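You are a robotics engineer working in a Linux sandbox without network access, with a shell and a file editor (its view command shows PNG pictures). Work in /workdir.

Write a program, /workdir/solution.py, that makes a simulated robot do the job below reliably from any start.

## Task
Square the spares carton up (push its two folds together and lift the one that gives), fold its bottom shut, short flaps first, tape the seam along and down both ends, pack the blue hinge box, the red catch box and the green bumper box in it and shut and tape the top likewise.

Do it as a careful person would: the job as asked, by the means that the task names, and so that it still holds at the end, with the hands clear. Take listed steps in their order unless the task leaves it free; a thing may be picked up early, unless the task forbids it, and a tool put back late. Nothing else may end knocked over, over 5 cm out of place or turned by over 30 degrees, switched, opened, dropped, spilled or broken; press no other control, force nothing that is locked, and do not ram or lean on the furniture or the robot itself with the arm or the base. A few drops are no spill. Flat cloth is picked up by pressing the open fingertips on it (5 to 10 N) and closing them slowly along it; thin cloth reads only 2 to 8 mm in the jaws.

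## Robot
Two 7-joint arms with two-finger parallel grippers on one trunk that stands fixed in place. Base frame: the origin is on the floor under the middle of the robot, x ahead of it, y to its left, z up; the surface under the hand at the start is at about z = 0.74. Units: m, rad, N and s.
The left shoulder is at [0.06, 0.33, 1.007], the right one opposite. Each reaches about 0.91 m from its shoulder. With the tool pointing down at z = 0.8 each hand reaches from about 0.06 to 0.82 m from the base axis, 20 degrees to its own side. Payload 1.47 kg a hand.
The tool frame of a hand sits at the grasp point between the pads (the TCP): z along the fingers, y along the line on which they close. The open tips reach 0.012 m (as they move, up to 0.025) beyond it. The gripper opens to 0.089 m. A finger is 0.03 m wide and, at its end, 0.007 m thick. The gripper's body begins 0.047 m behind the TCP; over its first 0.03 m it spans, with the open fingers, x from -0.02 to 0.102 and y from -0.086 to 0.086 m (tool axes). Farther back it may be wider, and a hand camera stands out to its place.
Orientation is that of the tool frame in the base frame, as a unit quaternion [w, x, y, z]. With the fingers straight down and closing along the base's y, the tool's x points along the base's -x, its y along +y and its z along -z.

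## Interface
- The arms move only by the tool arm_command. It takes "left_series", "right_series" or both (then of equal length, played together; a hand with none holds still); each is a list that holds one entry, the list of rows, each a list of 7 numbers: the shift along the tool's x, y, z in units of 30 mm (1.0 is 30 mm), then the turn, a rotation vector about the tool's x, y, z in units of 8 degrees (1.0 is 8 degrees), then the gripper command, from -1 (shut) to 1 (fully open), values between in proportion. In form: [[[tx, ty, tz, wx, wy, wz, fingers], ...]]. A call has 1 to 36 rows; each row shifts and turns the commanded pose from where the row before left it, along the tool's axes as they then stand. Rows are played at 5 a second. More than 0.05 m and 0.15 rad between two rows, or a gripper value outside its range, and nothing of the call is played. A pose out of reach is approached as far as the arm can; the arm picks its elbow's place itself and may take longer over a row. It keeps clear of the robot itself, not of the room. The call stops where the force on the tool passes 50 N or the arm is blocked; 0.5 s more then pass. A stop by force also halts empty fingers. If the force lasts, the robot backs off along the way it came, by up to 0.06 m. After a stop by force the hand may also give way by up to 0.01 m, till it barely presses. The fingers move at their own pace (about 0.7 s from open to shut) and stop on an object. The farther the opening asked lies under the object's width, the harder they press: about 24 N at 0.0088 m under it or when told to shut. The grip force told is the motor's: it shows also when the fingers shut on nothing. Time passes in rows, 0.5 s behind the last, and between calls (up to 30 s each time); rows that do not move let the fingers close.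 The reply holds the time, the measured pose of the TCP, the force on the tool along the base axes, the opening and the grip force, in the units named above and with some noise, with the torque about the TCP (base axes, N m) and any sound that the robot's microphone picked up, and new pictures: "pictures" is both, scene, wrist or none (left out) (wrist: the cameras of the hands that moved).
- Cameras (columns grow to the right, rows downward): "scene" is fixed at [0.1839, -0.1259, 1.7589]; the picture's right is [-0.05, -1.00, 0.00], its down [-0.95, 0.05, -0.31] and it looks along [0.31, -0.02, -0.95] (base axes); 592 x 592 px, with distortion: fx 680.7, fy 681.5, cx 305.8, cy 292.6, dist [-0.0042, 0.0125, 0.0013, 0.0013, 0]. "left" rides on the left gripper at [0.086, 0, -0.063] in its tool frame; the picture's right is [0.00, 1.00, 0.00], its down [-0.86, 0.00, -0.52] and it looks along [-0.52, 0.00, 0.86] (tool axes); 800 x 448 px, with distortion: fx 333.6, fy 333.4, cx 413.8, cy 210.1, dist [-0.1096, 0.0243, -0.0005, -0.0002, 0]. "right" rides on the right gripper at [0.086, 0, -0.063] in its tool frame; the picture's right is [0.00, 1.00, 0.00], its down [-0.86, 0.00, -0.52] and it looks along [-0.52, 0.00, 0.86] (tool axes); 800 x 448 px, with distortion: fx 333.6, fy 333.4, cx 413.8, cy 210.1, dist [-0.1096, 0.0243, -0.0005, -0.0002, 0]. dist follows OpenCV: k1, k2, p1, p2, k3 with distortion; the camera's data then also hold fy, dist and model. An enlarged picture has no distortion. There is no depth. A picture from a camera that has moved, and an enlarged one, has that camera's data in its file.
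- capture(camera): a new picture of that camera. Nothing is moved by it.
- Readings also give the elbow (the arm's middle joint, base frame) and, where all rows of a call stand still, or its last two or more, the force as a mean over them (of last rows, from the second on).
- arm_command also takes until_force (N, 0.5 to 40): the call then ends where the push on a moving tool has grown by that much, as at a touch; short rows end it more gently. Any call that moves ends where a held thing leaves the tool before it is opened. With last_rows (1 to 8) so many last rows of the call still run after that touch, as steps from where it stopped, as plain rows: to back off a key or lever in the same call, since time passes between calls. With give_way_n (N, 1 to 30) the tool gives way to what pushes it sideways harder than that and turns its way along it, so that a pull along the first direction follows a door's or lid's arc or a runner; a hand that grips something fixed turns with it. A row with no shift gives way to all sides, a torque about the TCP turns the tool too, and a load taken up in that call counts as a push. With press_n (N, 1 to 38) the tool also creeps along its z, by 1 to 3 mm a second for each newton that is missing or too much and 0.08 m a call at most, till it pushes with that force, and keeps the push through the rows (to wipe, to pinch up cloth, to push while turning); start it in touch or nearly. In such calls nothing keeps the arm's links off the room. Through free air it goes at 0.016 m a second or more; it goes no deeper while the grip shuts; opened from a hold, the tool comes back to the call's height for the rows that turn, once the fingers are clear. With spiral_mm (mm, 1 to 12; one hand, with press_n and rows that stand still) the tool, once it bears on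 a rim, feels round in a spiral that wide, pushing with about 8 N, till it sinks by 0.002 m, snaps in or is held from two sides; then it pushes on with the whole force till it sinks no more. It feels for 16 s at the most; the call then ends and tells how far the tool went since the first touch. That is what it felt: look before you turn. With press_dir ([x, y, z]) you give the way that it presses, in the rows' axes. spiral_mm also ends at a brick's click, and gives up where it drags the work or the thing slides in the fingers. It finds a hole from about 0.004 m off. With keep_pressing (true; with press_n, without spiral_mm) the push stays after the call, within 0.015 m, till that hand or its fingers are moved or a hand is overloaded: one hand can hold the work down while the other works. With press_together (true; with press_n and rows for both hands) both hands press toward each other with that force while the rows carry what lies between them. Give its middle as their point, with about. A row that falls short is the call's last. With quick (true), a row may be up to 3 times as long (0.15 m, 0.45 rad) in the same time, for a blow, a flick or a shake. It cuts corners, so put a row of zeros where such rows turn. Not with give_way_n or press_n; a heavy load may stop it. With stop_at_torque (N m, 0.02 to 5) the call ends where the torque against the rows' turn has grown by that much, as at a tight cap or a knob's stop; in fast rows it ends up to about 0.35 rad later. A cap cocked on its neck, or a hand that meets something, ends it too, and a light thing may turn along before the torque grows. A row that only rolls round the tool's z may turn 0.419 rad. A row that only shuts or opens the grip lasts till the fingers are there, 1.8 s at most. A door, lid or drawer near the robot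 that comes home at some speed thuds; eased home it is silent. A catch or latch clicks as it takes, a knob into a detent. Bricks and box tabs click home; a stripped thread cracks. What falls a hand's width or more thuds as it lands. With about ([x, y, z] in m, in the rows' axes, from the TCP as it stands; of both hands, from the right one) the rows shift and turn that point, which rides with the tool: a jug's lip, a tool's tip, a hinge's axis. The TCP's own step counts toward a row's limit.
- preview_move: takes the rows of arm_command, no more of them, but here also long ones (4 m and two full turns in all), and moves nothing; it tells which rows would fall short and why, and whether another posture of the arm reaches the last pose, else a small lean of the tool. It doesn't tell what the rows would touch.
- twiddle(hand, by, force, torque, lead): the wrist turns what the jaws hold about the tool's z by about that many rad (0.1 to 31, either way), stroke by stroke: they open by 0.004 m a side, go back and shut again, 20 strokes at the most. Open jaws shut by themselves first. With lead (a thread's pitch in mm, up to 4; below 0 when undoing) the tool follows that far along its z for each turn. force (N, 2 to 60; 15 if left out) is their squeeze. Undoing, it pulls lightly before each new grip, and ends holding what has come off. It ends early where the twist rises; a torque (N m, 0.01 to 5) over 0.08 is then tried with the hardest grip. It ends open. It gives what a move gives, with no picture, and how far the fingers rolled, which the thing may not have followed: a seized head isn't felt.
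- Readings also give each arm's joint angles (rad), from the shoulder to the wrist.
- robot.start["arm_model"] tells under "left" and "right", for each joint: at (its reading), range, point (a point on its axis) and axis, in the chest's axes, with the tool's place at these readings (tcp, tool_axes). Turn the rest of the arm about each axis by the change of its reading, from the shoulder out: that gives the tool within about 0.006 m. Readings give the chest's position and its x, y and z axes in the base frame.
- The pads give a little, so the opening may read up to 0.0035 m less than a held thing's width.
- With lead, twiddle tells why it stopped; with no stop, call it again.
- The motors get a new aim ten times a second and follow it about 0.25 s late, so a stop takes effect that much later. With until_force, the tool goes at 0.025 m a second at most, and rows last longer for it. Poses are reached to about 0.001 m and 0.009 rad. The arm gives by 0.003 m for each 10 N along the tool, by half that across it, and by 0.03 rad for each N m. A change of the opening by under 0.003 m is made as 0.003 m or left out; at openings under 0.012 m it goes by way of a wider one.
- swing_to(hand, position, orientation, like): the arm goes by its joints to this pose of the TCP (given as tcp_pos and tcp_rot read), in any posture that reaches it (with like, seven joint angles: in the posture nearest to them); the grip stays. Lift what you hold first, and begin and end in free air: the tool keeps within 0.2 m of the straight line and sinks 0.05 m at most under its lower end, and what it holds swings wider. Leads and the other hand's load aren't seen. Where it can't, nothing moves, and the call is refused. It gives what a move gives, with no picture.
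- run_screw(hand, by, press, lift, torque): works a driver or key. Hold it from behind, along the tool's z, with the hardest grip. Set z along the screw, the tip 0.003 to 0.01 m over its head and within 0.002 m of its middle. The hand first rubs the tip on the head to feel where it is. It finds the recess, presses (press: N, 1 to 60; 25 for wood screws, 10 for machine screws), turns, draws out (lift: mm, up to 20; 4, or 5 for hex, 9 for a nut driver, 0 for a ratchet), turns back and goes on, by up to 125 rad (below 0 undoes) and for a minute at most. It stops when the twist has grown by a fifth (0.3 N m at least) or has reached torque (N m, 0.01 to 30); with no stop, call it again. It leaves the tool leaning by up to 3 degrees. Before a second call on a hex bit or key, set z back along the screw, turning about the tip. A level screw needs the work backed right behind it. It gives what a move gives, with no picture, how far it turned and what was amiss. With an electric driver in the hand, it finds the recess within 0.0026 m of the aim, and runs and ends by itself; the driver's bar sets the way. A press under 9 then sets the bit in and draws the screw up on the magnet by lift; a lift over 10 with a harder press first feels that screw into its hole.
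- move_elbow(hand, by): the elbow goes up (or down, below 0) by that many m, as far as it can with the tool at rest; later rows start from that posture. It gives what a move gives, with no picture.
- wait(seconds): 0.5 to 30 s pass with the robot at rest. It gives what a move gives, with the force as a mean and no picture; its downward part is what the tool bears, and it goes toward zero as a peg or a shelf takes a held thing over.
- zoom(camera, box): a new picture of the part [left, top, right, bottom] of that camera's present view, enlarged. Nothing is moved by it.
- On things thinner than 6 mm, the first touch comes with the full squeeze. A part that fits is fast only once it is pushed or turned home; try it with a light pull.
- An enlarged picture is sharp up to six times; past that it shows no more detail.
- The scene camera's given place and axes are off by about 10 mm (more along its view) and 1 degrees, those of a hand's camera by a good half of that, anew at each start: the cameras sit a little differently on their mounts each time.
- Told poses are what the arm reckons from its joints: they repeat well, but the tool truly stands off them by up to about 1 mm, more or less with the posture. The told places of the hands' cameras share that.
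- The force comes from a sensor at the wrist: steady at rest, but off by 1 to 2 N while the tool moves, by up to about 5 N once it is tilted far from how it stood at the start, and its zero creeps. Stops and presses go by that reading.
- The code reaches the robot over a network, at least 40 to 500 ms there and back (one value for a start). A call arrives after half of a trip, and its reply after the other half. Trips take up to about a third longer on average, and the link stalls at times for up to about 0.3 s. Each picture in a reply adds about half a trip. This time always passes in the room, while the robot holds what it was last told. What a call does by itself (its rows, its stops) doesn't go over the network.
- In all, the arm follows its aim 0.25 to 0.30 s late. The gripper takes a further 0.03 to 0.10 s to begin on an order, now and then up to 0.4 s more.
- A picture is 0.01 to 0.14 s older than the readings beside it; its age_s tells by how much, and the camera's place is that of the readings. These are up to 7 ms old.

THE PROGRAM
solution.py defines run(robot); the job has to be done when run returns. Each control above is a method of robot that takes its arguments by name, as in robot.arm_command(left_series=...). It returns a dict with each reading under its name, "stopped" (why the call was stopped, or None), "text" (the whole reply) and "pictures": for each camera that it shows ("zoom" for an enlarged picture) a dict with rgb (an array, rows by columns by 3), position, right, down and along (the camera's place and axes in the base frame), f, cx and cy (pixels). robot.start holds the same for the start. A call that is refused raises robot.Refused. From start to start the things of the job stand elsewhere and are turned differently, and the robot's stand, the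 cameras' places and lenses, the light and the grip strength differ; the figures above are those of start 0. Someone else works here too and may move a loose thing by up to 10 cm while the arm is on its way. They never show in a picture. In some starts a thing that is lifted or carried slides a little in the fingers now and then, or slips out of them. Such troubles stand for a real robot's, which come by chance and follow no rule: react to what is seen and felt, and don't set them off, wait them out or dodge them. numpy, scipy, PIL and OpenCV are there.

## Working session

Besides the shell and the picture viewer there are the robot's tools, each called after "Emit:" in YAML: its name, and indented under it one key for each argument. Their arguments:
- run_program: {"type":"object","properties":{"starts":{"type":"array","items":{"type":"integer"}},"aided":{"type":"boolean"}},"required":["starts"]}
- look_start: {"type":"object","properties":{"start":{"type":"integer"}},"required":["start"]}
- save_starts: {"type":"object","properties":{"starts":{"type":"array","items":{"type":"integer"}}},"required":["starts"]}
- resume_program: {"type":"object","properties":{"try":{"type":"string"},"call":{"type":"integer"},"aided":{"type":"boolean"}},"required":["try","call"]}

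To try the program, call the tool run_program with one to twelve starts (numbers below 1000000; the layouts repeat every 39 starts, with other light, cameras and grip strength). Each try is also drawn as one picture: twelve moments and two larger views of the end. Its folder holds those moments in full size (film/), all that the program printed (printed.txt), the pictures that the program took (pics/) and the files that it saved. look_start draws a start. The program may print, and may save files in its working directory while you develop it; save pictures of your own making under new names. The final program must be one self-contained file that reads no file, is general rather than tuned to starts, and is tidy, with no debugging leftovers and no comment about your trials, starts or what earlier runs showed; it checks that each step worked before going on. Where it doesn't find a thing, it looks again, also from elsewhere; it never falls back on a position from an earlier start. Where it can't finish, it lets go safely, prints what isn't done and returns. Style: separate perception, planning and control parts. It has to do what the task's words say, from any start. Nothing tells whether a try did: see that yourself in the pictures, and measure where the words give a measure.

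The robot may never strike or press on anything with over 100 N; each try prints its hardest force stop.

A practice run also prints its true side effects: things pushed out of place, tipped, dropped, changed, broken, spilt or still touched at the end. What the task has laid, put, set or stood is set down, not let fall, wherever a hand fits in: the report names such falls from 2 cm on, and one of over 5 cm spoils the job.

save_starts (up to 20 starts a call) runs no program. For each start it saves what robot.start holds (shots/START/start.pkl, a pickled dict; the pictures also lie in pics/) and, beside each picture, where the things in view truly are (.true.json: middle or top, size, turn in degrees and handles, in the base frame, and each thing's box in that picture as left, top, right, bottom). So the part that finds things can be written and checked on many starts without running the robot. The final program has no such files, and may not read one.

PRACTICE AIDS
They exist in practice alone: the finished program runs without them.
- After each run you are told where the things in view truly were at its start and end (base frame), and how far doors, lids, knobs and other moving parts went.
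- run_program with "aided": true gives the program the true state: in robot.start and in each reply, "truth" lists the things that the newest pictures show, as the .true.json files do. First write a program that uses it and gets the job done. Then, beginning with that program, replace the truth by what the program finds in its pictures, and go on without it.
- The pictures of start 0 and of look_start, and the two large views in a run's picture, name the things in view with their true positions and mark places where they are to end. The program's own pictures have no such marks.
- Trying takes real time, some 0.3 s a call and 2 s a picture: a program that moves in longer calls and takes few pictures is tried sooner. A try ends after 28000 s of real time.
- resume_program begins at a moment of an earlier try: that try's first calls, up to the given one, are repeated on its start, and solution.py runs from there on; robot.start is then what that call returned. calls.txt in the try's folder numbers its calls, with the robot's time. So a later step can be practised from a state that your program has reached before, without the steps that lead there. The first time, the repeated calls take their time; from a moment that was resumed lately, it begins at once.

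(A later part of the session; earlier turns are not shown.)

```bash
cd /workdir; cat prog/p1_perception.py; cat exp/drop.py
```

```text
# ======================================================================================
# Perception: pictures
# ======================================================================================

# A colour's hue, how far that may stray, and its least strength, in the plane of
# log(red / green) and log(blue / green) that has the table's grey as its origin.
TINTS = {"card": (rad(-64), rad(17), 0.33), "red": (rad(-14), rad(24), 0.45),
         "blue": (rad(146), rad(32), 0.33), "green": (rad(-152), rad(32), 0.28)}


@dataclass
class Camera:
    """What is learnt about a hand's camera: how it sees grey, and how it truly sits on its mount."""
    grey: np.ndarray = None
    mount: np.ndarray = field(default_factory=lambda: np.zeros(6))


class View:
    """One picture from a hand's camera, taken with the TCP at `tool`."""

    def __init__(self, picture, camera, tool):
        self.picture, self.camera, self.tool = picture, camera, tool
        self.told = Pose(np.array(picture["position"]),
                         np.column_stack([picture["right"], picture["down"], picture["along"]]))
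        self.lens = np.array([[picture["f"], 0, picture["cx"]], [0, picture["fy"], picture["cy"]], [0, 0, 1]])
        self.distortion = np.array(picture["dist"])
        red, green, blue = cv2.split(np.log(cv2.GaussianBlur(picture["rgb"].astype(np.float32), (0, 0), 0.8) + 8))
        self.image = cv2.merge([red - green, blue - green, green])
        self.clear = self._beside_fingers()
        if camera.grey is None:
            camera.grey = self._table_grey()
        self.image[..., :2] -= camera.grey
        self._masks = {}

    def _beside_fingers(self):
        """1 where the hand's own fingers are not in the way."""
        clear = np.ones(self.image.shape[:2], np.float32)
        inner, tip = self.tool.gap / 2, tip_reach(self.tool.gap)
        for side in (-1, 1):
            corners = np.array([(x * FINGER_HALF_WIDTH, side * (inner + y), z) for x in (-1, 1)
                                for y, z in ((0, tip), (0.008, tip), (0, -0.04), (0.03, -0.04))])
            pixels = self.project(self.tool.apply(corners))
            cv2.fillConvexPoly(clear, cv2.convexHull(pixels.astype(np.int32)), 0)
        clear[-25:] = 0
        size = 25 if self.camera.mount.any() else 65
        return cv2.erode(clear, cv2.getStructuringElement(cv2.MORPH_ELLIPSE, (size, size)))

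    def _table_grey(self):
        ground = np.array([on_table(xy) for xy in grid((0.36, 0.74), (-0.6, 0.34), 0.01)])
        pixels = self.project(ground)
        tints = self.sample(self.image, pixels[self.sample(self.clear, pixels) == 1])[:, :2]
        return np.median(tints[np.linalg.norm(tints - [0, -0.06], axis=1) < 0.2], axis=0)

    @property
    def eye(self):
        return self.told.nudged(self.camera.mount)

    def project(self, points, eye=None):
        """The pixels at which points appear; those far outside the picture are only told to be outside."""
        eye = eye or self.eye
        local = (points - eye.p) @ eye.R
        x, y = np.moveaxis(np.clip(local[..., :2] / np.maximum(local[..., 2:], 1e-3), -1.6, 1.6), -1, 0)
        k1, k2, p1, p2, k3 = self.distortion
        r = x * x + y * y
        scale = 1 + r * (k1 + r * (k2 + r * k3))
        bent = np.stack([x * scale + 2 * p1 * x * y + p2 * (r + 2 * x * x),
                         y * scale + 2 * p2 * x * y + p1 * (r + 2 * y * y)], -1)
        return bent * np.diag(self.lens)[:2] + self.lens[:2, 2]

    def point_at(self, pixel, height):
        """The point that is seen at a pixel, if it lies `height` above the table."""
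        x, y = cv2.undistortPoints(np.array([[pixel]], float), self.lens, self.distortion).ravel()
        eye = self.eye
        ray = eye.R @ [x, y, 1]
        return eye.p + ray * (TABLE + height - eye.p[2]) / min(ray[2], -1e-3)

    @staticmethod
    def sample(image, pixels, outside=0.0):
        columns, rows = np.moveaxis(pixels, -1, 0)
        layers = [map_coordinates(layer, [rows, columns], order=1, cval=outside) for layer in cv2.split(image)]
        return layers[0] if len(layers) == 1 else np.stack(layers, -1)

    def mask(self, colour):
        """1 where the picture has this colour, 0 where it has not, 0.5 where a finger hides it."""
        if colour not in self._masks:
            hue, stray, least = TINTS[colour]
            a, b = cv2.split(cv2.GaussianBlur(self.image, (0, 0), 0.8))[:2]
            has = (abs(wrap(np.arctan2(b, a) - hue)) < stray) & (np.hypot(a, b) > least)
            self._masks[colour] = np.where(self.clear > 0, has, 0.5).astype(np.float32)
        return self._masks[colour]

    def shows(self, colour, points):
        return self.sample(self.mask(colour), self.project(points), outside=0.5)

    def patches(self, colour):
        """The convex outlines of the patches of this colour."""
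        joined = cv2.morphologyEx((self.mask(colour) == 1).astype(np.uint8), cv2.MORPH_CLOSE, np.ones((5, 5), np.uint8))
        contours, _ = cv2.findContours(joined, cv2.RETR_EXTERNAL, cv2.CHAIN_APPROX_SIMPLE)
        hulls = [cv2.convexHull(contour).astype(np.float32) for contour in contours]
        return [hull for hull in hulls if cv2.contourArea(hull) > 100]


def grid(xs, ys, step):
    return np.array(list(itertools.product(np.arange(xs[0], xs[1] + 1e-9, step), np.arange(ys[0], ys[1] + 1e-9, step))))


def centroid(hull):
    moments = cv2.moments(hull)
    return np.array([moments["m10"], moments["m01"]]) / moments["m00"]


# ======================================================================================
# Perception: fitting a shape to the edges in pictures
# ======================================================================================

EDGE_STEP = 0.005
CLEAR_EDGE = 0.05  # the change of colour from pixel to pixel that counts as an edge


@lru_cache(None)
def edges_of(half):
    """Points on a block's edges in its own axes, the way each edge runs, and the two faces that meet there."""
    if half[2] == 0:
        angles = np.arange(0, 2 * pi, 0.5 * EDGE_STEP / half[0])
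        return [(level(a) * half[0], level(a + pi / 2), np.zeros(3)) for a in angles]
    return [(faces * half + run * place, run, faces)
            for run, length in zip(np.eye(3), half) if length > CARD / 2
            for faces in np.array(list(itertools.product((-1, 0, 1), repeat=3))) if np.all(abs(faces) == 1 - run)
            for place in np.linspace(-length, length, 4 + int(2 * length / EDGE_STEP))[1:-1]]


def hidden(points, owners, blocks, eye):
    """Which points a block other than their own hides from `eye`."""
    behind = np.zeros(len(points), bool)
    for i, block in enumerate(blocks):
        if block.half[2] > 0:
            start, way = (points - block.middle) @ block.axes, (eye - points) @ block.axes + 1e-9
            crossings = (np.array([-1, 1])[:, None, None] * (block.half + 0.0004) - start) / way
            enter, leave = crossings.min(0).max(1), crossings.max(0).min(1)
            behind |= (enter < leave) & (leave > 0) & (owners != i)
    return behind


class Contour:
    """The points on the blocks' edges that stand out against what lies behind them in a view."""

    def __init__(self, view, blocks, only=None):
        self.view = view
        eye, parts = view.eye.p, []
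        for i in range(len(blocks)) if only is None else only:
            local, run, faces = edge_table(tuple(blocks[i].half))
            facing = (faces * ((eye - blocks[i].middle) @ blocks[i].axes) > blocks[i].half) & (faces != 0)
            keep = (facing.sum(1) == 1) | ~faces.any(1)
            parts.append((np.full(keep.sum(), i), local[keep], run[keep]))
        self.owners, self.local, run = map(np.concatenate, zip(*parts))
        points = self.points(blocks)
        pixels = view.project(points)
        along = view.project(self.points(blocks, run * 0.001)) - pixels
        outward = view.project(self.points(blocks, self.local * 0.02)) - pixels
        normals = along[:, ::-1] * [1, -1] / (np.linalg.norm(along, axis=1, keepdims=True) + 1e-9)
        normals *= np.sign((normals * outward).sum(1, keepdims=True))
        keep = (view.sample(view.clear, pixels) == 1) & ~hidden(points, self.owners, blocks, eye)
        self.owners, self.local, self.pixels, self.normals = (a[keep] for a in (self.owners, self.local, pixels, normals))

    def points(self, blocks, shift=0.0):
        middles, axes = np.array([b.middle for b in blocks]), np.array([b.axes for b in blocks])
        return middles[self.owners] + np.einsum("nij,nj->ni", axes[self.owners], self.local + shift)

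    def search(self, colour, reach):
        """For each point, how far out the likeliest edge within `reach` pixels lies, and how clear it is (0 to 1)."""
        steps = np.arange(-reach - 2, reach + 3)
        pixels = self.pixels[:, None] + self.normals[:, None] * steps[:, None]
        profile = self.view.sample(self.view.image, pixels, outside=np.nan)
        slope = np.nan_to_num(profile[:, 2:] - profile[:, :-2]) / 2
        strength = np.maximum(-slope[..., :2] @ level(TINTS[colour][0])[:2], 0)
        # Card also stands out against card, by its shade; the other things are darker than the table.
        strength += 0.6 * (abs(slope[..., 2]) if colour == "card" else np.maximum(slope[..., 2], 0))
        before, here, after = strength[:, :-2], strength[:, 1:-1], strength[:, 2:]
        clearness = np.minimum(here / CLEAR_EDGE, 1) * ((here >= before) & (here > after))
        best = np.arange(len(here)), (clearness * here ** 0.3 / (1 + (steps[2:-2] / reach) ** 2)).argmax(1)
        between = (after - before)[best] / (2 * np.maximum(2 * here - before - after, 1e-6)[best])
        return steps[2:-2][best[1]] + np.clip(between, -0.5, 0.5), clearness[best]

    def support(self, colour):
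        """For each point, how well the picture bears it out (0 to 1)."""
        offsets, clearness = self.search(colour, 3)
        return clearness ** 2 * np.exp(-(offsets / 2.0) ** 2)


@lru_cache(None)
def edge_table(half):
    return [np.array(column) for column in zip(*edges_of(half))]


def fit(views, thing, colour, spread, reaches=(12, 8, 5, 3, 3), cameras=()):
    """Moves `thing` onto its edges in the views; `spread` tells how far each of its parameters may be off.

    The mounts of the given cameras are corrected along with it.
    Returns the thing, and the share of its contour that the views bear out.
    """
    count = len(spread)
    start = np.concatenate([thing.parameters()] + [np.zeros(6) for _ in cameras])
    spread = np.concatenate([spread] + [MOUNT_SPREAD for _ in cameras])
    values = np.concatenate([thing.parameters()] + [camera.mount for camera in cameras])

    def blocks_at(v):
        for i, camera in enumerate(cameras):
            camera.mount = v[count + 6 * i:count + 6 * i + 6]
        return thing.with_parameters(v[:count]).blocks()

    def shifts(v):
        blocks = blocks_at(v)
        return np.concatenate([((c.view.project(c.points(blocks)) - c.pixels) * c.normals).sum(1) for c in contours])

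    for reach in reaches:
        contours = [Contour(view, blocks_at(values)) for view in views]
        offsets, clearness = map(np.concatenate, zip(*(contour.search(colour, reach) for contour in contours)))
        jacobian = np.column_stack([shifts(values + step) for step in np.diag(spread * 0.001)]) / 0.001
        step = np.zeros(len(values))
        for _ in range(8):
            weights = 0.1 * clearness ** 2 / (1 + ((offsets - jacobian @ step) / (0.3 * reach)) ** 2) ** 2
            step = np.linalg.solve(jacobian.T @ (jacobian * weights[:, None]) + np.eye(len(values)),
                                   jacobian.T @ (weights * offsets) - (values - start) / spread)
        values = values + step * spread
    support = np.concatenate([Contour(view, blocks_at(values)).support(colour) for view in views])
    return thing.with_parameters(values[:count]), support.sum() / max(len(support), 30)


MOUNT_SPREAD = np.array([0.008, 0.008, 0.02, 0.014, 0.014, 0.014])


def best_placement(views, colour, points, pivot, spots, turns):
    """The spot for `pivot`, and the turn about it, that put the most of `points` on this colour; and that share."""
    shifts = np.c_[spots - pivot[:2], np.zeros(len(spots))][:, None]
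    shares = np.array([np.mean([view.shows(colour, pivot + (points - pivot) @ rotation(Z * turn).T + shifts).mean(1)
                                for view in views], axis=0) for turn in turns])
    turn, spot = np.unravel_index(shares.argmax(), shares.shape)
    return spots[spot], turns[turn], shares.max()


# ======================================================================================
# Perception: the things
# ======================================================================================

SURE, CERTAIN = 0.55, 0.68  # a fit that the views bear out this well is trusted; no better one is sought
TABLE_SPOTS = grid((0.2, 0.9), (-0.5, 0.4), 0.016)


def best_of(fits):
    return max(fits, key=lambda found: found[1], default=(None, 0.0))


def place_carton(views, guess, spots, turns):
    """The guessed carton at the place where its colour is seen, and how much of it has that colour there."""
    points = np.vstack([block.points([(-1, -0.33, 0.33, 1), (0,), (-1, 1)], inset=0.01) for block in guess.blocks()])
    xy, turn, share = best_placement(views, "card", points, on_table(guess.xy), spots, turns)
    return replace(guess, xy=xy, heading=guess.heading + turn), share


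def spot_flat_carton(views):
    """Roughly where the flat carton lies, but not which way round."""
    return place_carton(views, Carton(LYING, np.zeros(2), 0.0, FLAT_CORNER), TABLE_SPOTS, np.radians(np.arange(0, 180, 6)))


def find_flat_carton(views, cameras):
    """The flat carton, whose slots tell which way round it lies. The cameras are calibrated on it."""
    found, _ = spot_flat_carton(views)
    turned = replace(found, xy=2 * found.middle[:2] - found.xy, heading=found.heading - pi)

    def calibrate(carton):
        return fit(views, carton, "card", np.r_[0.02, 0.02, 0.2, np.full(9, 0.002)], (30, 20, 14, 9, 6, 4, 3, 3), cameras)
    return calibrate(best_of(map(calibrate, (found, turned)))[0])


def fit_carton(views, guess, reaches=(12, 8, 5, 3, 3)):
    """The carton as it is near the guess, its upper flaps at whatever angles they have."""
    lying = guess.stance == LYING
    spread = np.r_[0.02, 0.02, 0.2, 0.2 if lying else 0.06, np.full(4, 0.03 if lying else 0.15), np.full(4, 0.03)]
    carton, _ = fit(views, guess, "card", spread, reaches)
    for i in () if lying else (0, 2, 1, 3):
        carton = max((carton.with_flap(i, angle) for angle in np.radians(np.arange(-72, 106, 3))),
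                     key=lambda trial: flap_support(views, trial, i) - 8 * abs(trial.flaps[i] - guess.flaps[i]))
    return fit(views, carton, "card", spread, (5, 3, 3))


def flap_support(views, carton, i):
    blocks = carton.blocks()
    face = blocks[4 + i].points([np.linspace(-1, 1, 7), (0,), (0, 1)], inset=0.004)
    return sum((Contour(view, blocks, [4 + i]).support("card") - 0.4).sum() - 4 * (view.shows("card", face) == 0).sum()
               for view in views)


def find_carton(views, guesses):
    """The carton, which should be like the first guess but may be like another, and may have moved."""
    first = guesses[0]
    if first.stance == LYING:
        guesses = guesses + [replace(first, corner=rad(corner)) for corner in (2, 25, 45, 65, 85)]
    else:
        guesses = guesses + [first.with_flap(0, rad(50)).with_flap(2, rad(50))]
    found = fit_carton(views, first)
    for guess in guesses + [None, None]:
        if found[1] > CERTAIN:
            break
        if guess:
            guess, _ = place_carton(views, guess, guess.xy + grid((-0.27, 0.27), (-0.27, 0.27), 0.015),
                                    np.radians(np.arange(-42, 43, 7)))
        found = best_of([found, fit_carton(views, guess or found[0], (30, 20, 14, 9, 6, 4, 3))])
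    return found


def tape_contrast(view, points, aside):
    """By how much the picture is more orange at the points than to either side of them; 0 where it does not show them."""
    pixels = [view.project(points + aside * offset) for offset in (-0.01, 0.01, -0.042, 0.042)]
    tints = [view.sample(view.image, where)[:, :2] for where in pixels]
    redder, bluer = ((tints[0] + tints[1] - tints[2] - tints[3]) / 2).T
    shown = np.all([view.sample(view.clear, where) == 1 for where in pixels], axis=0)
    return shown * (redder + 0.5 * np.maximum(-bluer, 0))


def find_tape(views, carton):
    """For the seam and for each end wall below it, the share of it that shows tape."""
    stretches = [(Z, carton.top + np.outer(np.linspace(-0.09, 0.09, 13), carton.along))]
    stretches += [(outward, carton.top + outward * (LENGTH / 2 + CARD) - np.outer(np.linspace(0.016, 0.04, 5), Z))
                  for outward in (-carton.along, carton.along)]
    return [np.mean(np.max([tape_contrast(view, points, carton.across) * (unit(view.eye.p - points[0]) @ outward > 0.25)
                            for view in views], axis=0) > 0.07) for outward, points in stretches]


def overlap(view, hull, box):
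    """How nearly a patch has the outline of the box (0 to 1)."""
    outline = cv2.convexHull(view.project(box.blocks()[0].corners()).astype(np.float32))
    common, _ = cv2.intersectConvexConvex(hull, outline)
    return common / (cv2.contourArea(hull) + cv2.contourArea(outline) - common)


def fit_box(view, guess, reaches=(8, 5, 3, 3)):
    return fit([view], guess, guess.colour, np.array([0.01, 0.01, 0.3]), reaches)


def find_box(views, colour, passed_over):
    """The box of this colour on the table, whichever face it lies on, outside some circles (middle, radius)."""
    length, width, height = BOX_SIZES[colour]
    guesses = []
    for view in views:
        for hull in view.patches(colour):
            for size in ((length, width, height), (length, height, width), (width, height, length)):
                middle = view.point_at(centroid(hull), size[2] / 2)
                if (0.15 < middle[0] < 1.05 and -0.8 < middle[1] < 0.55
                        and all(norm(middle[:2] - xy) > radius for xy, radius in passed_over)):
                    boxes = [Box(colour, middle[:2], heading, size) for heading in np.radians(np.arange(0, 180, 12))]
                    guesses += [(overlap(view, hull, box), view, hull, box) for box in boxes]
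    fits = []
    for _, view, hull, guess in sorted(guesses, key=lambda g: -g[0])[:15]:
        box, support = fit_box(view, guess)
        fits.append((box, support * overlap(view, hull, box) * (1.0 if box.size[2] == height else 0.7)))
    return best_of(fits)


def find_box_again(view, box):
    """The box as it lies now, if that is about where it did; glare may wash out a part of its colour."""
    seen, support = fit_box(view, box, (20, 12, 8, 5, 3, 3))
    return seen, support if seen.is_at(box, 0.008, rad(10)) else 0.0


def shows_inside(views, carton, colour):
    """Whether a box of this colour is seen inside the open carton; its label leaves only a band of the colour."""
    step = 0.003
    spots = grid((step - LENGTH / 2, LENGTH / 2), (step - WIDTH / 2, WIDTH / 2), step)
    points = on_table(carton.xy, 0.04) + spots @ [carton.along, carton.across]
    counts = [((view.shows(colour, points) == 1) & ~hidden(points, -1, carton.blocks(), view.eye.p)).sum() for view in views]
    return max(counts) * step ** 2 > 0.04 * BOX_SIZES[colour][0] * BOX_SIZES[colour][1]


def stance_likeness(view, gun):
    """How well the top of the gun's roll suits its stance (0 to 1): there one sees the core, the tape or the plate."""
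    hub = gun.place.apply(GUN_CORE.middle * [1, 0.5, 0]) + np.outer([-0.015, 0.0, 0.015], level(gun.heading))
    if gun.stance == ON_EDGE:
        return 0.8 * view.shows("card", hub + Z * 0.0525).mean()
    return 1.0 if gun.stance == RIGHT_WAY_UP else 1 - view.shows("red", hub + Z * 0.028).mean()


def find_gun(views):
    """The gun on the table, however it lies. Each red patch is tried as the part that marks a stance."""
    handle = GUN_BARE_HANDLE.points([np.linspace(-1, 1, 10), (0,), (0,)], inset=0.004)
    marks = {RIGHT_WAY_UP: GUN_CORE.middle + [level(a) * 0.03 for a in np.arange(0, 2 * pi, pi / 5)], ON_EDGE: handle,
             UPSIDE_DOWN: GUN_CORE_RIM.points([np.linspace(-1, 1, 5), (-1, 1), (0,)])}
    fits = []
    for view, stance, half_turn in itertools.product(views, marks, (0, 180)):
        place = Gun.lying(np.zeros(2), 0.0, stance).place
        pivot, points = place.apply(marks[stance].mean(0)), place.apply(np.vstack([marks[stance], handle]))
        spots = np.array([view.point_at(centroid(hull), pivot[2] - TABLE)[:2] for hull in view.patches("red")])
        if len(spots):
            xy, turn, share = best_placement([view], "red", points, pivot, spots, np.radians(half_turn + np.arange(180)))
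            guess = Gun.lying(xy - (rotation(Z * turn) @ pivot)[:2], turn, stance)
            upward = abs(place.R[2]) > 0.9  # it may shift along the table and turn on it
            gun, support = fit([view], guess, "red", np.r_[np.where(upward, 1e-4, 0.01), np.where(upward, 0.1, 1e-4)],
                               (8, 5, 3, 3))
            fits.append((gun, support * share * stance_likeness(view, gun)))
    return best_of(fits)


def find_gun_hold(view, hold):
    """Where the hand is in the axes of the gun that it holds about as `hold` says."""
    spread = np.array([0.01, 0.002, 0.01, 0.03, 0.2, 0.03])
    gun, support = best_of(fit([view], Gun(view.tool.then(guess.inverse())), "red", spread, (40, 25, 15, 8, 5, 3, 3))
                           for guess in [hold] + [hold.moved(X * slide) for slide in (-0.015, 0.015)])
    gun = gun.with_parameters(gun.nudge * [1, 0, 1, 0, 1, 0])  # it can only slide and turn in the plane of the jaws
    return gun.place.inverse().then(view.tool), support
def experiment(job):
    arms, scene = job.arms, job.scene
    if isinstance(job.gun_home, Pose): job.gun_home = Gun(job.gun_home)
    for k, share in enumerate((0.35, 0.7, 1.0)):
        if k: job.bring_carton(BOTTOM_UP); job.pick_gun()
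        m = arms.models['right']; goal = carrying_pose(job.carton)
        path = m.transit(arms.aim['right'], goal, arms.joints('right'), m.posture(goal, arms.joints('right'))[0])
        arms._play({'right': path[:int(share * len(path))]})
        log('DROP', share, show(arms.aim['right']))
        arms.release('right', 0.03); arms.wait(1.5); snap(job, .3)
        log([t for t in arms.robot.truth if 'gun' in t['name']])
        arms.rise(HANDS, 1.0, speed=0.06)
        job.return_gun()
```

```bash
cd /workdir; cat prog/dev.py; cat tools/mk.py; python3 tools/mk.py -r 3 -s 057:225 -x exp/drop.py
```

```text
# ================= DEV HARNESS (not part of the final program) =================
import base64, pickle, time, traceback, os, functools, sys
from scipy.optimize import least_squares
LOGF = open('log.txt', 'w'); JLOG = open('joints.txt', 'w')
def log(*a): print(*a, file=LOGF, flush=True)
def f3(v, n=3): return '(' + ','.join(('%.' + str(n) + 'f') % x for x in v) + ')'
def show(t):
    if isinstance(t, Carton): return f"{t.stance} {f3(t.xy,4)} h{math.degrees(t.heading):.1f} a{math.degrees(t.corner):.1f} {f3(np.degrees(t.flaps),0)}"
    if isinstance(t, Box): return f"{t.colour} {f3(t.xy,4)} h{math.degrees(t.heading):.1f}" + ('' if t.size == BOX_SIZES[t.colour] else ' ON SIDE')
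    if isinstance(t, Gun): return f"gun {f3(t.place.p,4)} h{math.degrees(t.heading):.1f}" + ('' if t.stance == RIGHT_WAY_UP else ' ' + t.stance)
    if isinstance(t, Pose): return f"pose {f3(t.p,4)} z{f3(t.R[:,2])}"
    return str(t)
class Spy:
    def __init__(s, r, n, model):
        s._r = r; s.n = n; s.start = dict(r.start); s.Refused = r.Refused; s.job = None; s.truth = None
        if model: s.start.update(model)
    def __getattr__(s, name):
        def call(**k):
            try: r = getattr(s._r, name)(**k)
            except s.Refused as e: s.n += 1; log(f'[{s.n}] {name} REFUSED {e}'); raise
            s.n += 1; s.truth = r.get('truth')
            if name in ('capture', 'zoom'): return r
            B = np.c_[s.job.carton.along, s.job.carton.across, Z] if s.job and s.job.carton else np.eye(3)
            o = f"[{s.n}] {r['clock']:.0f}s " + (name if name != 'arm_command' else 'x%d' % len([v for kk, v in k.items() if 'series' in kk][0][0]))
            for h in HANDS:
                F = B.T @ r[h + '_ft_force']
                if h + '_series' in k or norm(F) > 4 or k.get('hand') == h:
                    o += f" |{h[0]} F{f3(F,1)}"
                    if s.job and h + '_series' in k:
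                        e = B.T @ (np.array(r[h + '_tcp_pos']) - s.job.arms.aim[h].p) * 1000
                        if norm(e) > 1.5: o += f" e{f3(e,0)}"
                        w, x, y, z = r[h + '_tcp_rot']; e = np.degrees(B.T @ rotation_vector(Rotation.from_quat([x, y, z, w]).as_matrix() @ s.job.arms.aim[h].R.T))
                        if norm(e) > .8: o += f" r{f3(e,1)}"
                    if r[h + '_gripper_force'] > 3 and r[h + '_finger_gap'] > .003: o += ' g%.1f' % (r[h + '_finger_gap'] * 1000)
            odd = [l for l in r['text'].split('\n') if not l.startswith(('left_', 'right_', 'chest', 'clock', 'left joints', 'right joints'))]
            if odd: o += ' !! ' + ' '.join(odd).replace('approached as far as the arm can', '').replace('the force on the tool changed by as much as was asked', 'touch').split('; the commanded')[0][:160]
            if 'out of reach' in r['text'] or name in ('swing_to', 'move_elbow'): o += ''.join(f" {h[0]}q{f3(r[h + '_joint angles'],2)} el{f3(r[h + '_elbow'],2)}" for h in HANDS if h + ' hand out' in r['text'] or k.get('hand') == h)
            log(o); JLOG.write(f"{s.n} " + ' '.join(f3(r[h + '_joint angles'],2) + f3(r[h + '_elbow'],2) for h in HANDS) + '\n'); JLOG.flush(); return r
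        return call

def things(views):
    return {t['name']: t for v in views for t in (getattr(v, 'truth', None) or v.picture.get('truth') or [])}
def true_carton(views, guess):
    T = {k.replace('spares carton', '').strip(): t for k, t in things(views).items() if 'carton' in k}
    if guess is None or guess.stance == LYING and not guess.flaps.any():
        t = T['inside']; h = rad(t['yaw'])
        a = rad(T['left wall']['now']) if 'left wall' in T else (rad(180 - T['back wall']['now']) if 'back wall' in T else guess.corner)
        return Carton(LYING, np.array(t['top'][:2]) + .045 * level(h + pi / 2)[:2], h if guess is None else guess.heading + wrap(h - guess.heading), a)
    F = [t for k, t in T.items() if k.endswith('flap')]; P = np.array([t['pivot'] for t in F])
    def hinges(c): return np.array([w.middle + e * w.axes[:, 2] * w.half[2] for e in (1, -1) for w in c.walls()])
    def res(v):
        H = hinges(guess.with_parameters(np.r_[v, guess.flaps])); d = P[:, None] - H[None]
        return np.r_[d[np.arange(len(P)), np.linalg.norm(d, axis=2).argmin(1)].ravel(), 1e-3 * (v[3] - guess.corner)]
    v0 = guess.parameters()[:4].copy(); v0[:2] += (P.mean(0) - guess.middle)[:2] * (len(P) == 8)
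    r = least_squares(res, v0); c = guess.with_parameters(np.r_[r.x, guess.flaps]); fl = guess.flaps.copy()
    for t, i in zip(F, np.linalg.norm(P[:, None] - hinges(c)[None], axis=2).argmin(1)): fl[i] = rad(t['now'])
    if abs(r.fun).max() > .004: log('   truth misfit', len(P), abs(r.fun).max())
    return replace(c, flaps=fl)
def true_box(views, colour):
    t = [t for k, t in things(views).items() if k.startswith(colour) and 'box' in k]
    if t and t[0]['tilt'] > 3: log('   box tilted', t[0])
    return Box(colour, np.array(t[0]['centre'][:2]), rad(t[0]['yaw']), BOX_SIZES[colour]) if t else None
def true_gun(views):
    t = next((t for k, t in things(views).items() if 'tape gun' in k), None)
    return Gun.lying(np.array(t['centre'][:2]), rad(t['yaw']), [RIGHT_WAY_UP, ON_EDGE, UPSIDE_DOWN][round(t['tilt'] / 90)]) if t else None
def true_hold(view):
    t = next((t for k, t in things([view]).items() if 'tape gun' in k), None); p, R = view.tool.p, view.tool.R
    if not t: return None
    c = R.T @ (np.array(t['centre']) - p); h = R.T @ (np.array(t['handles'][0]) - p)
    v = GUN_HOLD.R.T @ Y; u = c - h; u = unit(u - v * (u @ v)); G = np.c_[u, v, np.cross(u, v)]
    return Pose(-G.T @ c, G.T)

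SPY = None
COUNT = {}
def enc(o):
    if isinstance(o, (Carton, Box, Gun, Pose, Grasp, Camera)): return ('@', type(o).__name__, {k: enc(v) for k, v in o.__dict__.items()})
    if isinstance(o, dict): return {k: enc(v) for k, v in o.items()}
    if isinstance(o, list): return [enc(v) for v in o]
    return o
def dec(o):
    if isinstance(o, tuple) and len(o) == 3 and isinstance(o[0], str) and o[0] == '@': return globals()[o[1]](**{k: v for k, v in dec(o[2]).items() if k != 'side'})
    if isinstance(o, dict): return {k: dec(v) for k, v in o.items()}
    if isinstance(o, list): return [dec(v) for v in o]
    return o
def keep(tag, views, **more):
    os.makedirs('looks', exist_ok=True)
    for v in views:
        f = f"looks/v{v.picture['n']:04d}.pkl"
        if not os.path.exists(f): pickle.dump(dict(v.picture, rgb=cv2.imencode('.png', v.picture['rgb'])[1], tool=enc(v.tool)), open(f, 'wb'))
    pickle.dump(dict(tag=tag, more=enc(more), views=[v.picture['n'] for v in views], cameras=enc(SPY.job.scene.cameras)),
                open(f'looks/{SPY.n:04d}_{tag}_{len(os.listdir("looks"))}.pkl', 'wb'))
_picture = Arms.picture
def picture(self, hand):
    p = _picture(self, hand); return dict(p, truth=self.robot.truth, hand=hand, n=self.robot.n)
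Arms.picture = picture
def diff(a, b):
    if b is None or a is None: return ''
    if isinstance(a, Carton):
        return f" ERR {f3(np.c_[a.along, a.across][:2].T @ (a.xy - b.xy) * 1000, 1)} h{math.degrees(wrap(a.heading - b.heading)):.1f} a{math.degrees(a.corner - b.corner):.1f} true{f3(np.degrees(b.flaps[:4]), 0)}"
    if isinstance(a, Box): return f" ERR {f3((a.xy - b.xy) * 1000, 1)} h{math.degrees(wrap(a.heading - b.heading, pi)):.1f}"
    if isinstance(a, Gun): return f" ERR {f3((a.xy - b.xy) * 1000, 1)} h{math.degrees(wrap(a.heading - b.heading)):.1f} {b.stance * (b.stance != a.stance)}"
    return f" ERR {f3((a.p - b.p) * 1000, 1)} r{f3(np.degrees(rotation_vector(a.R @ b.R.T)), 1)}"
def watched(name, truth):
    f = globals()[name]
    def g(views, *a, **k):
        t0 = time.process_time(); r = f(views, *a, **k); dt = time.process_time() - t0
        vs = list(views) if isinstance(views, (list, tuple)) else [views]
        if not vs: return r
        o = f"{show(r[0])} s={r[1]:.2f}" if isinstance(r, tuple) else str(r if not isinstance(r, list) else np.round(r, 2))
        if things(vs) and truth:
            try: o += diff(r[0], truth(vs, r[0], *a, **k))
            except Exception as e: o += f' (no truth {e!r})'
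        log(f'  >> {name}[{len(vs)}] {o} {dt:.1f}s'); keep(name, vs, args=list(a), kw=k, result=r[0] if isinstance(r, tuple) else r); return r
    globals()[name] = g
watched('find_flat_carton', lambda v, r, *a: true_carton(v, r))
watched('find_carton', lambda v, r, *a: true_carton(v[-1:], replace(r, flaps=r.flaps + 1e-9)))
watched('find_box', lambda v, r, colour, c: true_box(v, colour))
watched('find_gun', lambda v, r: true_gun(v))
watched('find_gun_hold', lambda v, r, *a: true_hold(v[0]))
watched('find_box_again', lambda v, r, box: true_box(v, box.colour))
for _n in ('find_tape', 'shows_inside'): watched(_n, None)

def pack_state(job):
    return dict(job=enc({k: v for k, v in job.__dict__.items() if k not in ('arms', 'scene')}), aim=enc(job.arms.aim), loads=job.arms.loads,
                scene=enc({k: v for k, v in job.scene.__dict__.items() if k != 'arms'}), n=job.arms.robot.n,
                model={k: job.arms.robot.start[k] for k in ('arm_model', 'chest position', 'chest axes')})
def where(e): return '>'.join(f.name for f in traceback.extract_tb(e.__traceback__) if f.name not in ('g', 'run', 'persist'))
def traced(name, f):
    @functools.wraps(f)
    def g(self, *a, **k):
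        if name == 'let_go':
            e = sys.exc_info()[1]; log('!!!! RETRY', repr(e), where(e)); print('retry @%d' % SPY.n, e, '|', where(e)); snap(self, .3)
            SPY.retries += 1
            if SPY.retries > DEV['retries']: raise KeyboardInterrupt
        COUNT[name, str(a[:1])[:14]] = COUNT.get((name, str(a[:1])[:14]), 0) + 1
        if COUNT[name, str(a[:1])[:14]] > 5 + DEV['retries'] and name not in ('lead_gun', 'park_boxes', 'bring_carton', 'put_box'): print('loop in', name); raise KeyboardInterrupt
        log(f'-- {name}', *[show(x) for x in a if not isinstance(x, (dict, list)) and not callable(x)], f'@{self.arms.robot.n}')
        pickle.dump(pack_state(self), open(f'states/{self.arms.robot.n:04d}.pkl', 'wb'))
        return f(self, *a, **k)
    return g
os.makedirs('states', exist_ok=True)
for _n, _f in list(vars(Job).items()):
    if callable(_f) and not _n.startswith('_') and _n not in ('steps', 'persist', 'go_over', 'is_unhandy', 'step_aside', 'hold_flap', 'hover_at_box', 'hover'): setattr(Job, _n, traced(_n, _f))
def snap(job, half=.22, at=None):
    if not job.carton: return
    r = job.arms.robot; cam = dict(position=np.array([.184, -.126, 1.759]), right=np.array([-.05, -1, 0]), down=np.array([-.95, .05, -.31]), along=np.array([.31, -.02, -.95]))
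    if 'scene' in r.start.get('pictures', {}): cam = {k: np.array(r.start['pictures']['scene'][k]) for k in cam}
    d = (job.carton.middle if at is None else at) - cam['position']; z = d @ cam['along']; k = min(half * 680 / z, 295)
    u = np.clip(300 + 680 * (d @ cam['right']) / z, k, 592 - k); v = np.clip(296 + 680 * (d @ cam['down']) / z, k, 592 - k)
    r.zoom(camera='scene', box=[int(u - k), int(v - k), int(u + k), int(v + k)])
    log('   snap', ' '.join(f"{''.join(w[:2] if i == 0 else w[0] for i, w in enumerate(t['name'].split()[2:]))}={t['now']:.0f}" for t in r.truth or [] if 'now' in t),
        *[f"{t['name'][:3]}{f3(np.c_[job.carton.along, job.carton.across, Z].T @ (np.array(t['centre']) - on_table(job.carton.xy)))}y{(t['yaw'] - math.degrees(job.carton.heading)) % 180:.0f}t{t['tilt']:.0f}" for t in r.truth or [] if t['name'].endswith(' box') and norm(np.array(t['centre'][:2]) - job.carton.xy) < .15])
def run(robot):
    global SPY
    st = pickle.loads(base64.b64decode(DEV['state'])) if DEV['state'] else None
    SPY = spy = Spy(robot, st['n'] if st else 0, st and st['model']); job = Job(spy); spy.job = job; spy.retries = 0; t0 = time.process_time()
    if st: job.__dict__.update(dec(st['job'])); job.arms.aim = dec(st['aim']); job.arms.loads = st['loads']; job.scene.__dict__.update(dec(st['scene']))
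    try:
        if 'experiment' in globals(): experiment(job)
        else:
            for i, (name, step) in list(enumerate(job.steps()))[DEV['first']:DEV['last']]:
                log(f'==== step {i} {name} @{spy.n}'); job.persist(step)
        log('FINISHED'); print('finished @%d' % spy.n)
    except KeyboardInterrupt: log('FAILED too many retries')
    except Exception as e:
        log('FAILED', ''.join(traceback.format_exception(e)[-4:]) if not isinstance(e, Failure) else repr(e) + ' in ' + where(e))
        print('FAILED', repr(e), where(e))
        try: snap(job, .3)
        except Exception: pass
    pickle.dump(pack_state(job), open(f'states/{spy.n:04d}.pkl', 'wb')); log('end @%d cpu %.0f' % (spy.n, time.process_time() - t0))
#!/usr/bin/env python3
"""mk.py final | mk.py [-t] [-s TRY:CALL] [-f first] [-l last] [-x exp.py]"""
import sys,argparse,base64,glob,os,py_compile
os.chdir('/workdir')
src=''.join(open(f).read() for f in sorted(glob.glob('prog/p[0-9]*.py')))
if sys.argv[1:]!=['final']:
    a=argparse.ArgumentParser(); a.add_argument('-r',type=int,default=6); a.add_argument('-s'); a.add_argument('-f',type=int,default=0); a.add_argument('-l',type=int,default=99); a.add_argument('-x'); a=a.parse_args()
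    st=None
    if a.s:
        t,n=a.s.split(':'); st=base64.b64encode(open(glob.glob(f'runs/{t}*/states/{int(n):04d}.pkl')[0],'rb').read()).decode()
    src+=f"\nDEV={dict(retries=a.r,state=st,first=a.f,last=a.l)!r}\n"+open('prog/dev.py').read()+(open(a.x).read() if a.x else '')
open('solution.py','w').write(src); py_compile.compile('solution.py',doraise=True); print('built',len(src.split('\n')))
built 2178
```

Emit:
resume_program:
  try: "057_start29"
  call: 225
  aided: true

```text
start 29: the program ran to its end; ended at 1081 s after 253 calls; force stops 0; side effects: none; picture: runs/064_start29/film.png
truly, at the start (base frame, m): blue hinge box middle [0.907, 0.241, 0.758], turned 82.0 degrees; spares carton inside top [0.631, 0.2, 0.813], turned -175.0 degrees; red catch box middle [0.841, 0.023, 0.759], turned -176.0 degrees; green bumper box middle [0.864, -0.097, 0.754], turned -96.0 degrees; spares carton back top flap middle [0.502, 0.058, 0.751], turned to 0.0 degrees (shut 90.0, open 0.0); spares carton right top flap middle [0.472, 0.059, 0.744], turned to -0.0 degrees (shut 90.0, open 0.0); spares carton back bottom flap middle [0.488, 0.23, 0.751], turned to 0.0 degrees (shut 90.0, open 0.0); spares carton right bottom flap middle [0.458, 0.223, 0.744], turned to -0.0 degrees (shut 90.0, open 0.0); spares carton back wall middle [0.495, 0.144, 0.751], turned to 178.0 degrees (shut 90.0, open 0.0); spares carton right wall middle [0.465, 0.141, 0.744], turned to 2.0 degrees (shut 90.0, open 0.0); spares carton front top flap middle [0.642, 0.07, 0.742], turned to 0.0 degrees (shut 90.0, open 0.0); spares carton left top flap middle [0.671, 0.076, 0.748], turned to 0.0 degrees (shut 90.0, open 0.0); spares carton front bottom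 flap middle [0.627, 0.242, 0.742], turned to 0.0 degrees (shut 90.0, open 0.0); spares carton left bottom flap middle [0.657, 0.24, 0.748], turned to 0.0 degrees (shut 90.0, open 0.0); spares carton left wall middle [0.664, 0.158, 0.748], turned to 2.0 degrees (shut 90.0, open 0.0)
truly, at the end (base frame, m): spares carton middle [0.433, -0.046, 0.861], turned -102.0 degrees; blue hinge box middle [0.615, 0.31, 0.758], turned 10.0 degrees; spares carton inside top [0.503, -0.06, 0.906], turned -102.0 degrees; red catch box middle [0.497, 0.31, 0.759], turned -170.0 degrees; green bumper box middle [0.69, 0.211, 0.754], turned -80.0 degrees; red tape gun middle [0.649, -0.403, 0.769], turned -2.0 degrees; spares carton left bottom flap middle [0.517, 0.004, 0.91], turned to 86.8 degrees (shut 90.0, open 0.0); spares carton back bottom flap middle [0.546, -0.07, 0.934], turned to 52.0 degrees (shut 90.0, open 0.0); spares carton front bottom flap middle [0.46, -0.051, 0.935], turned to 49.4 degrees (shut 90.0, open 0.0); spares carton left wall middle [0.524, 0.039, 0.861], turned to 89.7 degrees (shut 90.0, open 0.0); spares carton right wall middle [0.483, -0.16, 0.861], turned to 89.7 degrees (shut 90.0, open 0.0); spares carton right bottom flap middle [0.49, -0.125, 0.907], turned to 91.9 degrees (shut 90.0, open 0.0); spares carton back wall middle [0.574, -0.075, 0.861], turned to 90.3 degrees (shut 90.0, open 0.0); spares carton right top flap middle [0.483, -0.16, 0.779], turned to -0.1 degrees (shut 90.0, open 0.0); spares carton left top flap middle [0.524, 0.039, 0.779], turned to 0.0 degrees (shut 90.0, open 0.0); spares carton back top flap middle [0.573, -0.075, 0.775], turned to 1.3 degrees (shut 90.0, open 0.0)
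truly, parts that move: spares carton back top flap turns from 90 (shut) to 0 (open) degrees: 0 at the start, 0 to 1.3 on the way, 1.3 at the end; spares carton right top flap turns from 90 (shut) to 0 (open) degrees: -0 at the start, -0.1 to -0 on the way, -0.1 at the end; spares carton back bottom flap turns from 90 (shut) to 0 (open) degrees: 0 at the start, 0 to 52.9 on the way, 52 at the end; spares carton right bottom flap turns from 90 (shut) to 0 (open) degrees: -0 at the start, -0 to 92.2 on the way, 91.9 at the end; spares carton back wall turns from 90 (shut) to 0 (open) degrees: 178 at the start, 87.9 to 178 on the way, 90.3 at the end; spares carton right wall turns from 90 (shut) to 0 (open) degrees: 2 at the start, 2 to 92.1 on the way, 89.7 at the end; spares carton front top flap turns from 90 (shut) to 0 (open) degrees: 0 at the start, 0 to 1.3 on the way, 0.1 at the end; spares carton left top flap turns from 90 (shut) to 0 (open) degrees: 0 at the start, 0 to 0 on the way, 0 at the end
finished @478
```

```bash
cd /workdir; grep -v '^\[' runs/064_start29/log.txt | cut -c1-200 | head -150
```

```text
DROP 0.35 pose (0.5551,-0.4022,0.9766) z(0.573,0.546,-0.611)
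   snap frbf=87 ribf=92 lebf=90 babf=53 riw=89 lew=89 baw=91 frtf=0 letf=0
-- return_gun @230
  >> find_carton[2] bottom up (0.4481,-0.1801) h-127.0 a89.0 (51,91,53,87,2,0,2,-0) s=0.76 ERR (0.1,-1.1) h-0.2 a-0.1 true(51,92,53,88) 1.6s
-- carry bottom up (0.5000,-0.0600) h-102.0 a90.0 (51,91,53,87,2,0,2,-0) [0.26179939 0.26179939] @234
  >> find_carton[2] bottom up (0.5013,-0.0588) h-101.8 a89.6 (50,93,52,87,2,0,1,0) s=0.84 ERR (-0.3,-0.7) h0.1 a-0.5 true(51,92,52,87) 1.9s
  >> find_gun[1] gun (0.4842,-0.4053,0.7690) h17.9 s=0.66 ERR (1.2,-3.3) h3.9  0.6s
  >> find_gun[1] gun (0.4822,-0.4033,0.7690) h13.8 s=0.94 ERR (-0.8,-1.3) h-0.2  0.6s
-- lead_gun @253
  >> find_gun[1] gun (0.6587,-0.4209,0.7860) h-1.1 on edge s=0.31 ERR (9.7,-17.9) h0.9 right way up 0.5s
  >> find_gun[1] gun (0.6471,-0.4036,0.7690) h-1.6 s=0.90 ERR (-1.9,-0.6) h0.4  0.7s
  >> find_gun[1] gun (0.6479,-0.4046,0.7690) h-1.8 s=0.93 ERR (-1.1,-1.6) h0.2  0.6s
-- bring_carton bottom up @271
-- carry bottom up (0.4400,-0.1800) h-127.0 a90.0 (50,93,52,87,2,0,1,0) [0.26179939 0.26179939] @271
  >> find_carton[2] bottom up (0.4435,-0.1785) h-126.0 a89.7 (51,90,52,87,1,-1,2,-0) s=0.78 ERR (0.5,-1.5) h0.2 a0.0 true(50,92,52,87) 2.0s
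-- pick_gun @285
  >> find_gun[1] gun (0.6480,-0.4048,0.7690) h-2.0 s=0.88 ERR (-1.0,-1.8) h0.0  0.7s
  >> find_gun_hold[1] pose (-0.0579,-0.0170,0.0045) z(0.740,0.000,-0.672) s=0.89 ERR (-0.0,1.6,1.2) r(0.0,-0.5,0.0) 0.1s
DROP 0.7 pose (0.5195,-0.3836,1.0811) z(0.096,0.588,-0.803)
   snap babf=52 ribf=92 lebf=87 frbf=50 baw=90 riw=90 lew=90 batf=1 ritf=-0 letf=0
-- return_gun @297
  >> find_carton[2] bottom up (0.4437,-0.1784) h-125.9 a89.6 (51,91,52,87,1,-1,2,-0) s=0.78 ERR (0.3,-1.5) h0.3 a0.0 true(50,92,52,87) 2.1s
-- carry bottom up (0.5000,-0.0600) h-102.0 a90.0 (51,91,52,87,1,-1,2,-0) [0.26179939 0.26179939] @300
  >> find_carton[2] bottom up (0.4988,-0.0582) h-103.8 a91.8 (49,93,53,88,1,-0,2,0) s=0.86 ERR (-0.1,-0.7) h0.2 a-0.6 true(50,92,52,88) 1.7s
  >> find_gun[1] gun (0.6139,-0.3484,0.7690) h-101.7 upside down s=0.46 ERR (-1.1,-7.4) h-0.7  0.7s
  >> find_gun[1] gun (0.6145,-0.3381,0.7690) h-101.1 upside down s=0.81 ERR (-0.5,2.9) h-0.1  0.5s
  >> find_gun[1] gun (0.6164,-0.3370,0.7690) h-101.0 upside down s=0.64 ERR (1.4,4.0) h0.0  0.7s
-- lead_gun @324
  >> find_gun[1] gun (0.5723,-0.4784,0.7690) h-178.1 upside down s=0.40 ERR (-1.7,0.6) h1.9  0.6s
  >> find_gun[1] gun (0.5721,-0.4783,0.7690) h-178.6 upside down s=0.84 ERR (-1.9,0.7) h1.4  0.7s
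  >> find_gun[1] gun (0.5783,-0.4800,0.7690) h179.9 upside down s=0.70 ERR (4.3,-1.0) h-0.1  0.6s
-- lead_gun @342
  >> find_gun[1] gun (0.5976,-0.4835,0.7690) h-0.4 s=0.92 ERR (-1.4,-1.5) h-0.4  0.7s
  >> find_gun[1] gun (0.5977,-0.4837,0.7690) h-0.4 s=0.93 ERR (-1.3,-1.7) h-0.4  0.7s
-- lead_gun @359
  >> find_gun[1] gun (0.6480,-0.4065,0.7690) h-0.7 s=0.76 ERR (-1.0,-3.5) h1.3  0.6s
  >> find_gun[1] gun (0.6480,-0.4050,0.7690) h-2.1 s=0.92 ERR (-1.0,-2.0) h-0.1  0.6s
-- bring_carton bottom up @375
-- carry bottom up (0.4400,-0.1800) h-127.0 a90.0 (49,93,53,88,1,-0,2,0) [0.26179939 0.26179939] @375
  >> find_carton[2] bottom up (0.4423,-0.1786) h-126.8 a90.0 (50,91,52,87,1,-1,2,-0) s=0.78 ERR (0.7,-1.2) h0.0 a-0.1 true(50,92,52,87) 1.5s
-- pick_gun @389
  >> find_gun[1] gun (0.6477,-0.4049,0.7690) h-2.2 s=0.86 ERR (-1.3,-1.9) h-0.2  0.7s
  >> find_gun_hold[1] pose (-0.0598,-0.0170,0.0039) z(0.736,0.000,-0.677) s=0.89 ERR (-0.3,1.2,0.8) r(-0.0,-0.6,-0.0) 0.1s
DROP 1.0 pose (0.4807,-0.3662,1.1857) z(-0.314,0.719,-0.620)
   snap lebf=87 frbf=50 babf=52 lew=90 ribf=92 baw=90 riw=90 letf=0 frtf=-0 batf=1
-- return_gun @401
  >> find_carton[2] bottom up (0.4425,-0.1784) h-126.7 a89.9 (50,92,52,87,1,-1,2,-0) s=0.79 ERR (0.5,-1.2) h0.1 a-0.1 true(50,92,52,87) 2.4s
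-- carry bottom up (0.5000,-0.0600) h-102.0 a90.0 (50,92,52,87,1,-1,2,-0) [0.26179939 0.26179939] @404
  >> find_carton[2] bottom up (0.5027,-0.0596) h-101.8 a89.6 (49,92,53,86,1,-0,2,0) s=0.85 ERR (-0.7,-1.0) h-0.2 a-0.4 true(49,92,52,87) 2.1s
  >> find_gun[1] gun (0.7472,-0.2807,0.7690) h-102.4 upside down s=0.58 ERR (-2.8,-8.7) h0.6  0.8s
  >> find_gun[1] gun (0.7449,-0.2211,0.7690) h77.0 upside down s=0.33 ERR (-5.1,50.9) h-180.0  0.7s
  >> find_gun[1] gun (0.7493,-0.2664,0.7690) h-102.2 upside down s=0.63 ERR (-0.7,5.6) h0.8  0.8s
-- lead_gun @426
  >> find_gun[1] gun (0.5743,-0.5015,0.7863) h179.6 on edge s=0.27 ERR (-4.7,-16.5) h-1.4 upside down 0.8s
  >> find_gun[1] gun (0.5770,-0.4837,0.7690) h-178.1 upside down s=0.83 ERR (-2.0,1.3) h0.9  0.7s
  >> find_gun[1] gun (0.5833,-0.4855,0.7690) h-179.9 upside down s=0.69 ERR (4.3,-0.5) h-0.9  0.7s
-- lead_gun @445
  >> find_gun[1] gun (0.6029,-0.4890,0.7690) h-0.4 s=0.92 ERR (-1.1,-1.0) h-0.4  0.7s
  >> find_gun[1] gun (0.6029,-0.4890,0.7690) h-0.3 s=0.93 ERR (-1.1,-1.0) h-0.3  0.9s
-- lead_gun @462
  >> find_gun[1] gun (0.6477,-0.4063,0.7690) h-1.0 s=0.74 ERR (-1.3,-3.3) h1.0  0.8s
  >> find_gun[1] gun (0.6479,-0.4045,0.7690) h-2.4 s=0.92 ERR (-1.1,-1.5) h-0.4  0.8s
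FINISHED
end @478 cpu 56
```

View /workdir/runs/064_start29/film.png

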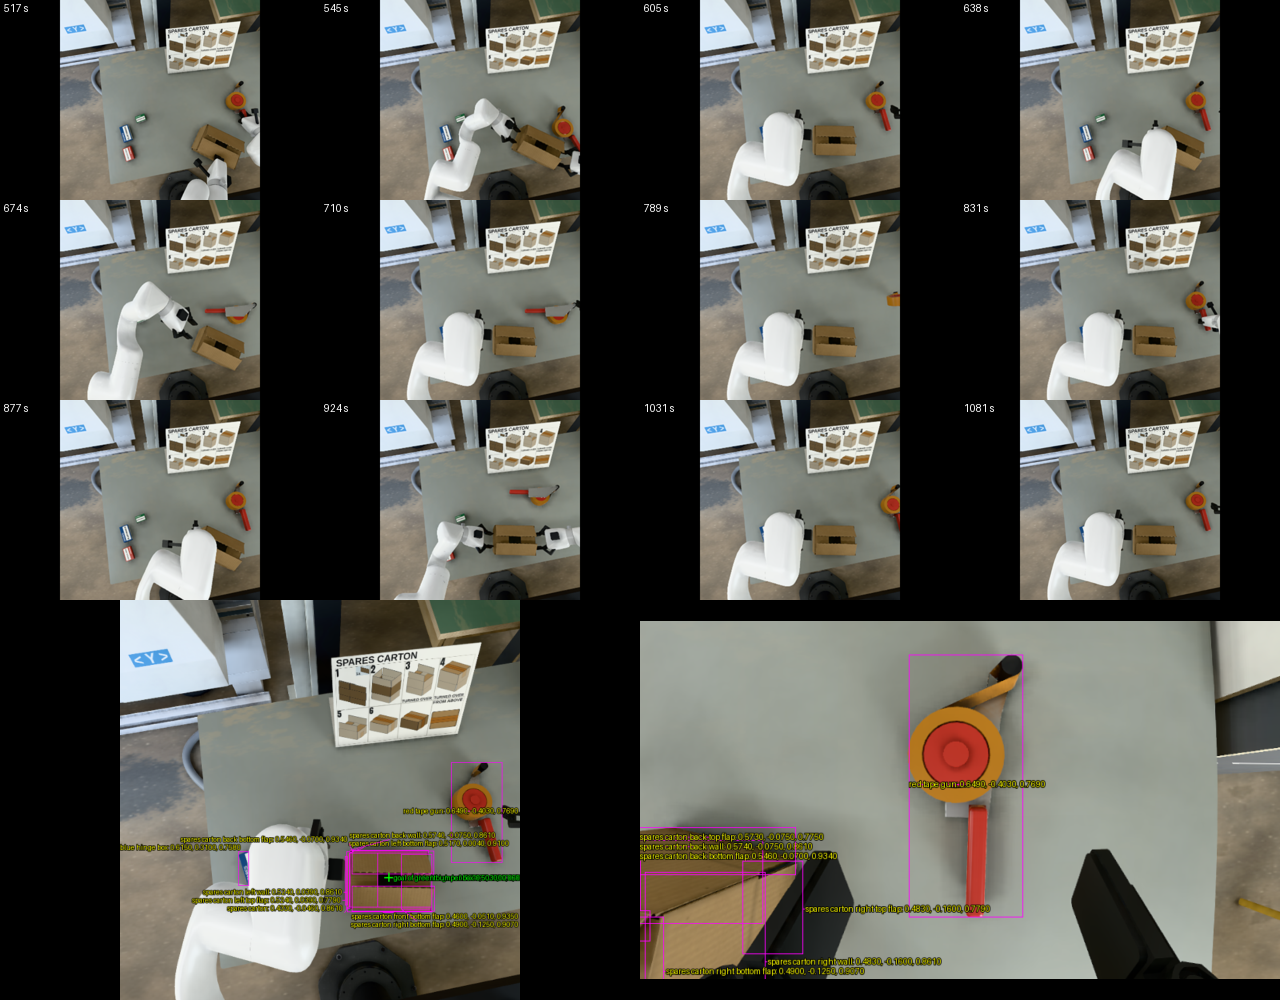

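```bash
cd /workdir; python3 tools/mk.py -r 3 -l 2; cat tools/ls.sh
```

```text
built 2165
#!/bin/bash
# summary of a run: steps with time, perception results, oddities
d=$(ls -d runs/${1:-}* | tail -1)
awk '/^\[/{t=$2} /^--|^====|>>|!!!!|FAILED|REFUSED/{print t, $0; next} /!!|swing_to/{ if ($0 !~ /heard: (rip|snap)/ && $0 !~ /hand\): touch/) print }' $d/log.txt | grep -v -E "${2:-^$}" | sed -E 's/Grasp\(hand=.(l|r)[a-z]*., turn=([-0-9.]{1,4})[0-9]*, lean=([0-9.]{4})[0-9]*, depth=[0-9.]*\)/\1 t\2 l\3/; s/np.float64\(([-0-9.]{1,5})[0-9]*\)/\1/g' | cut -c1-190
```

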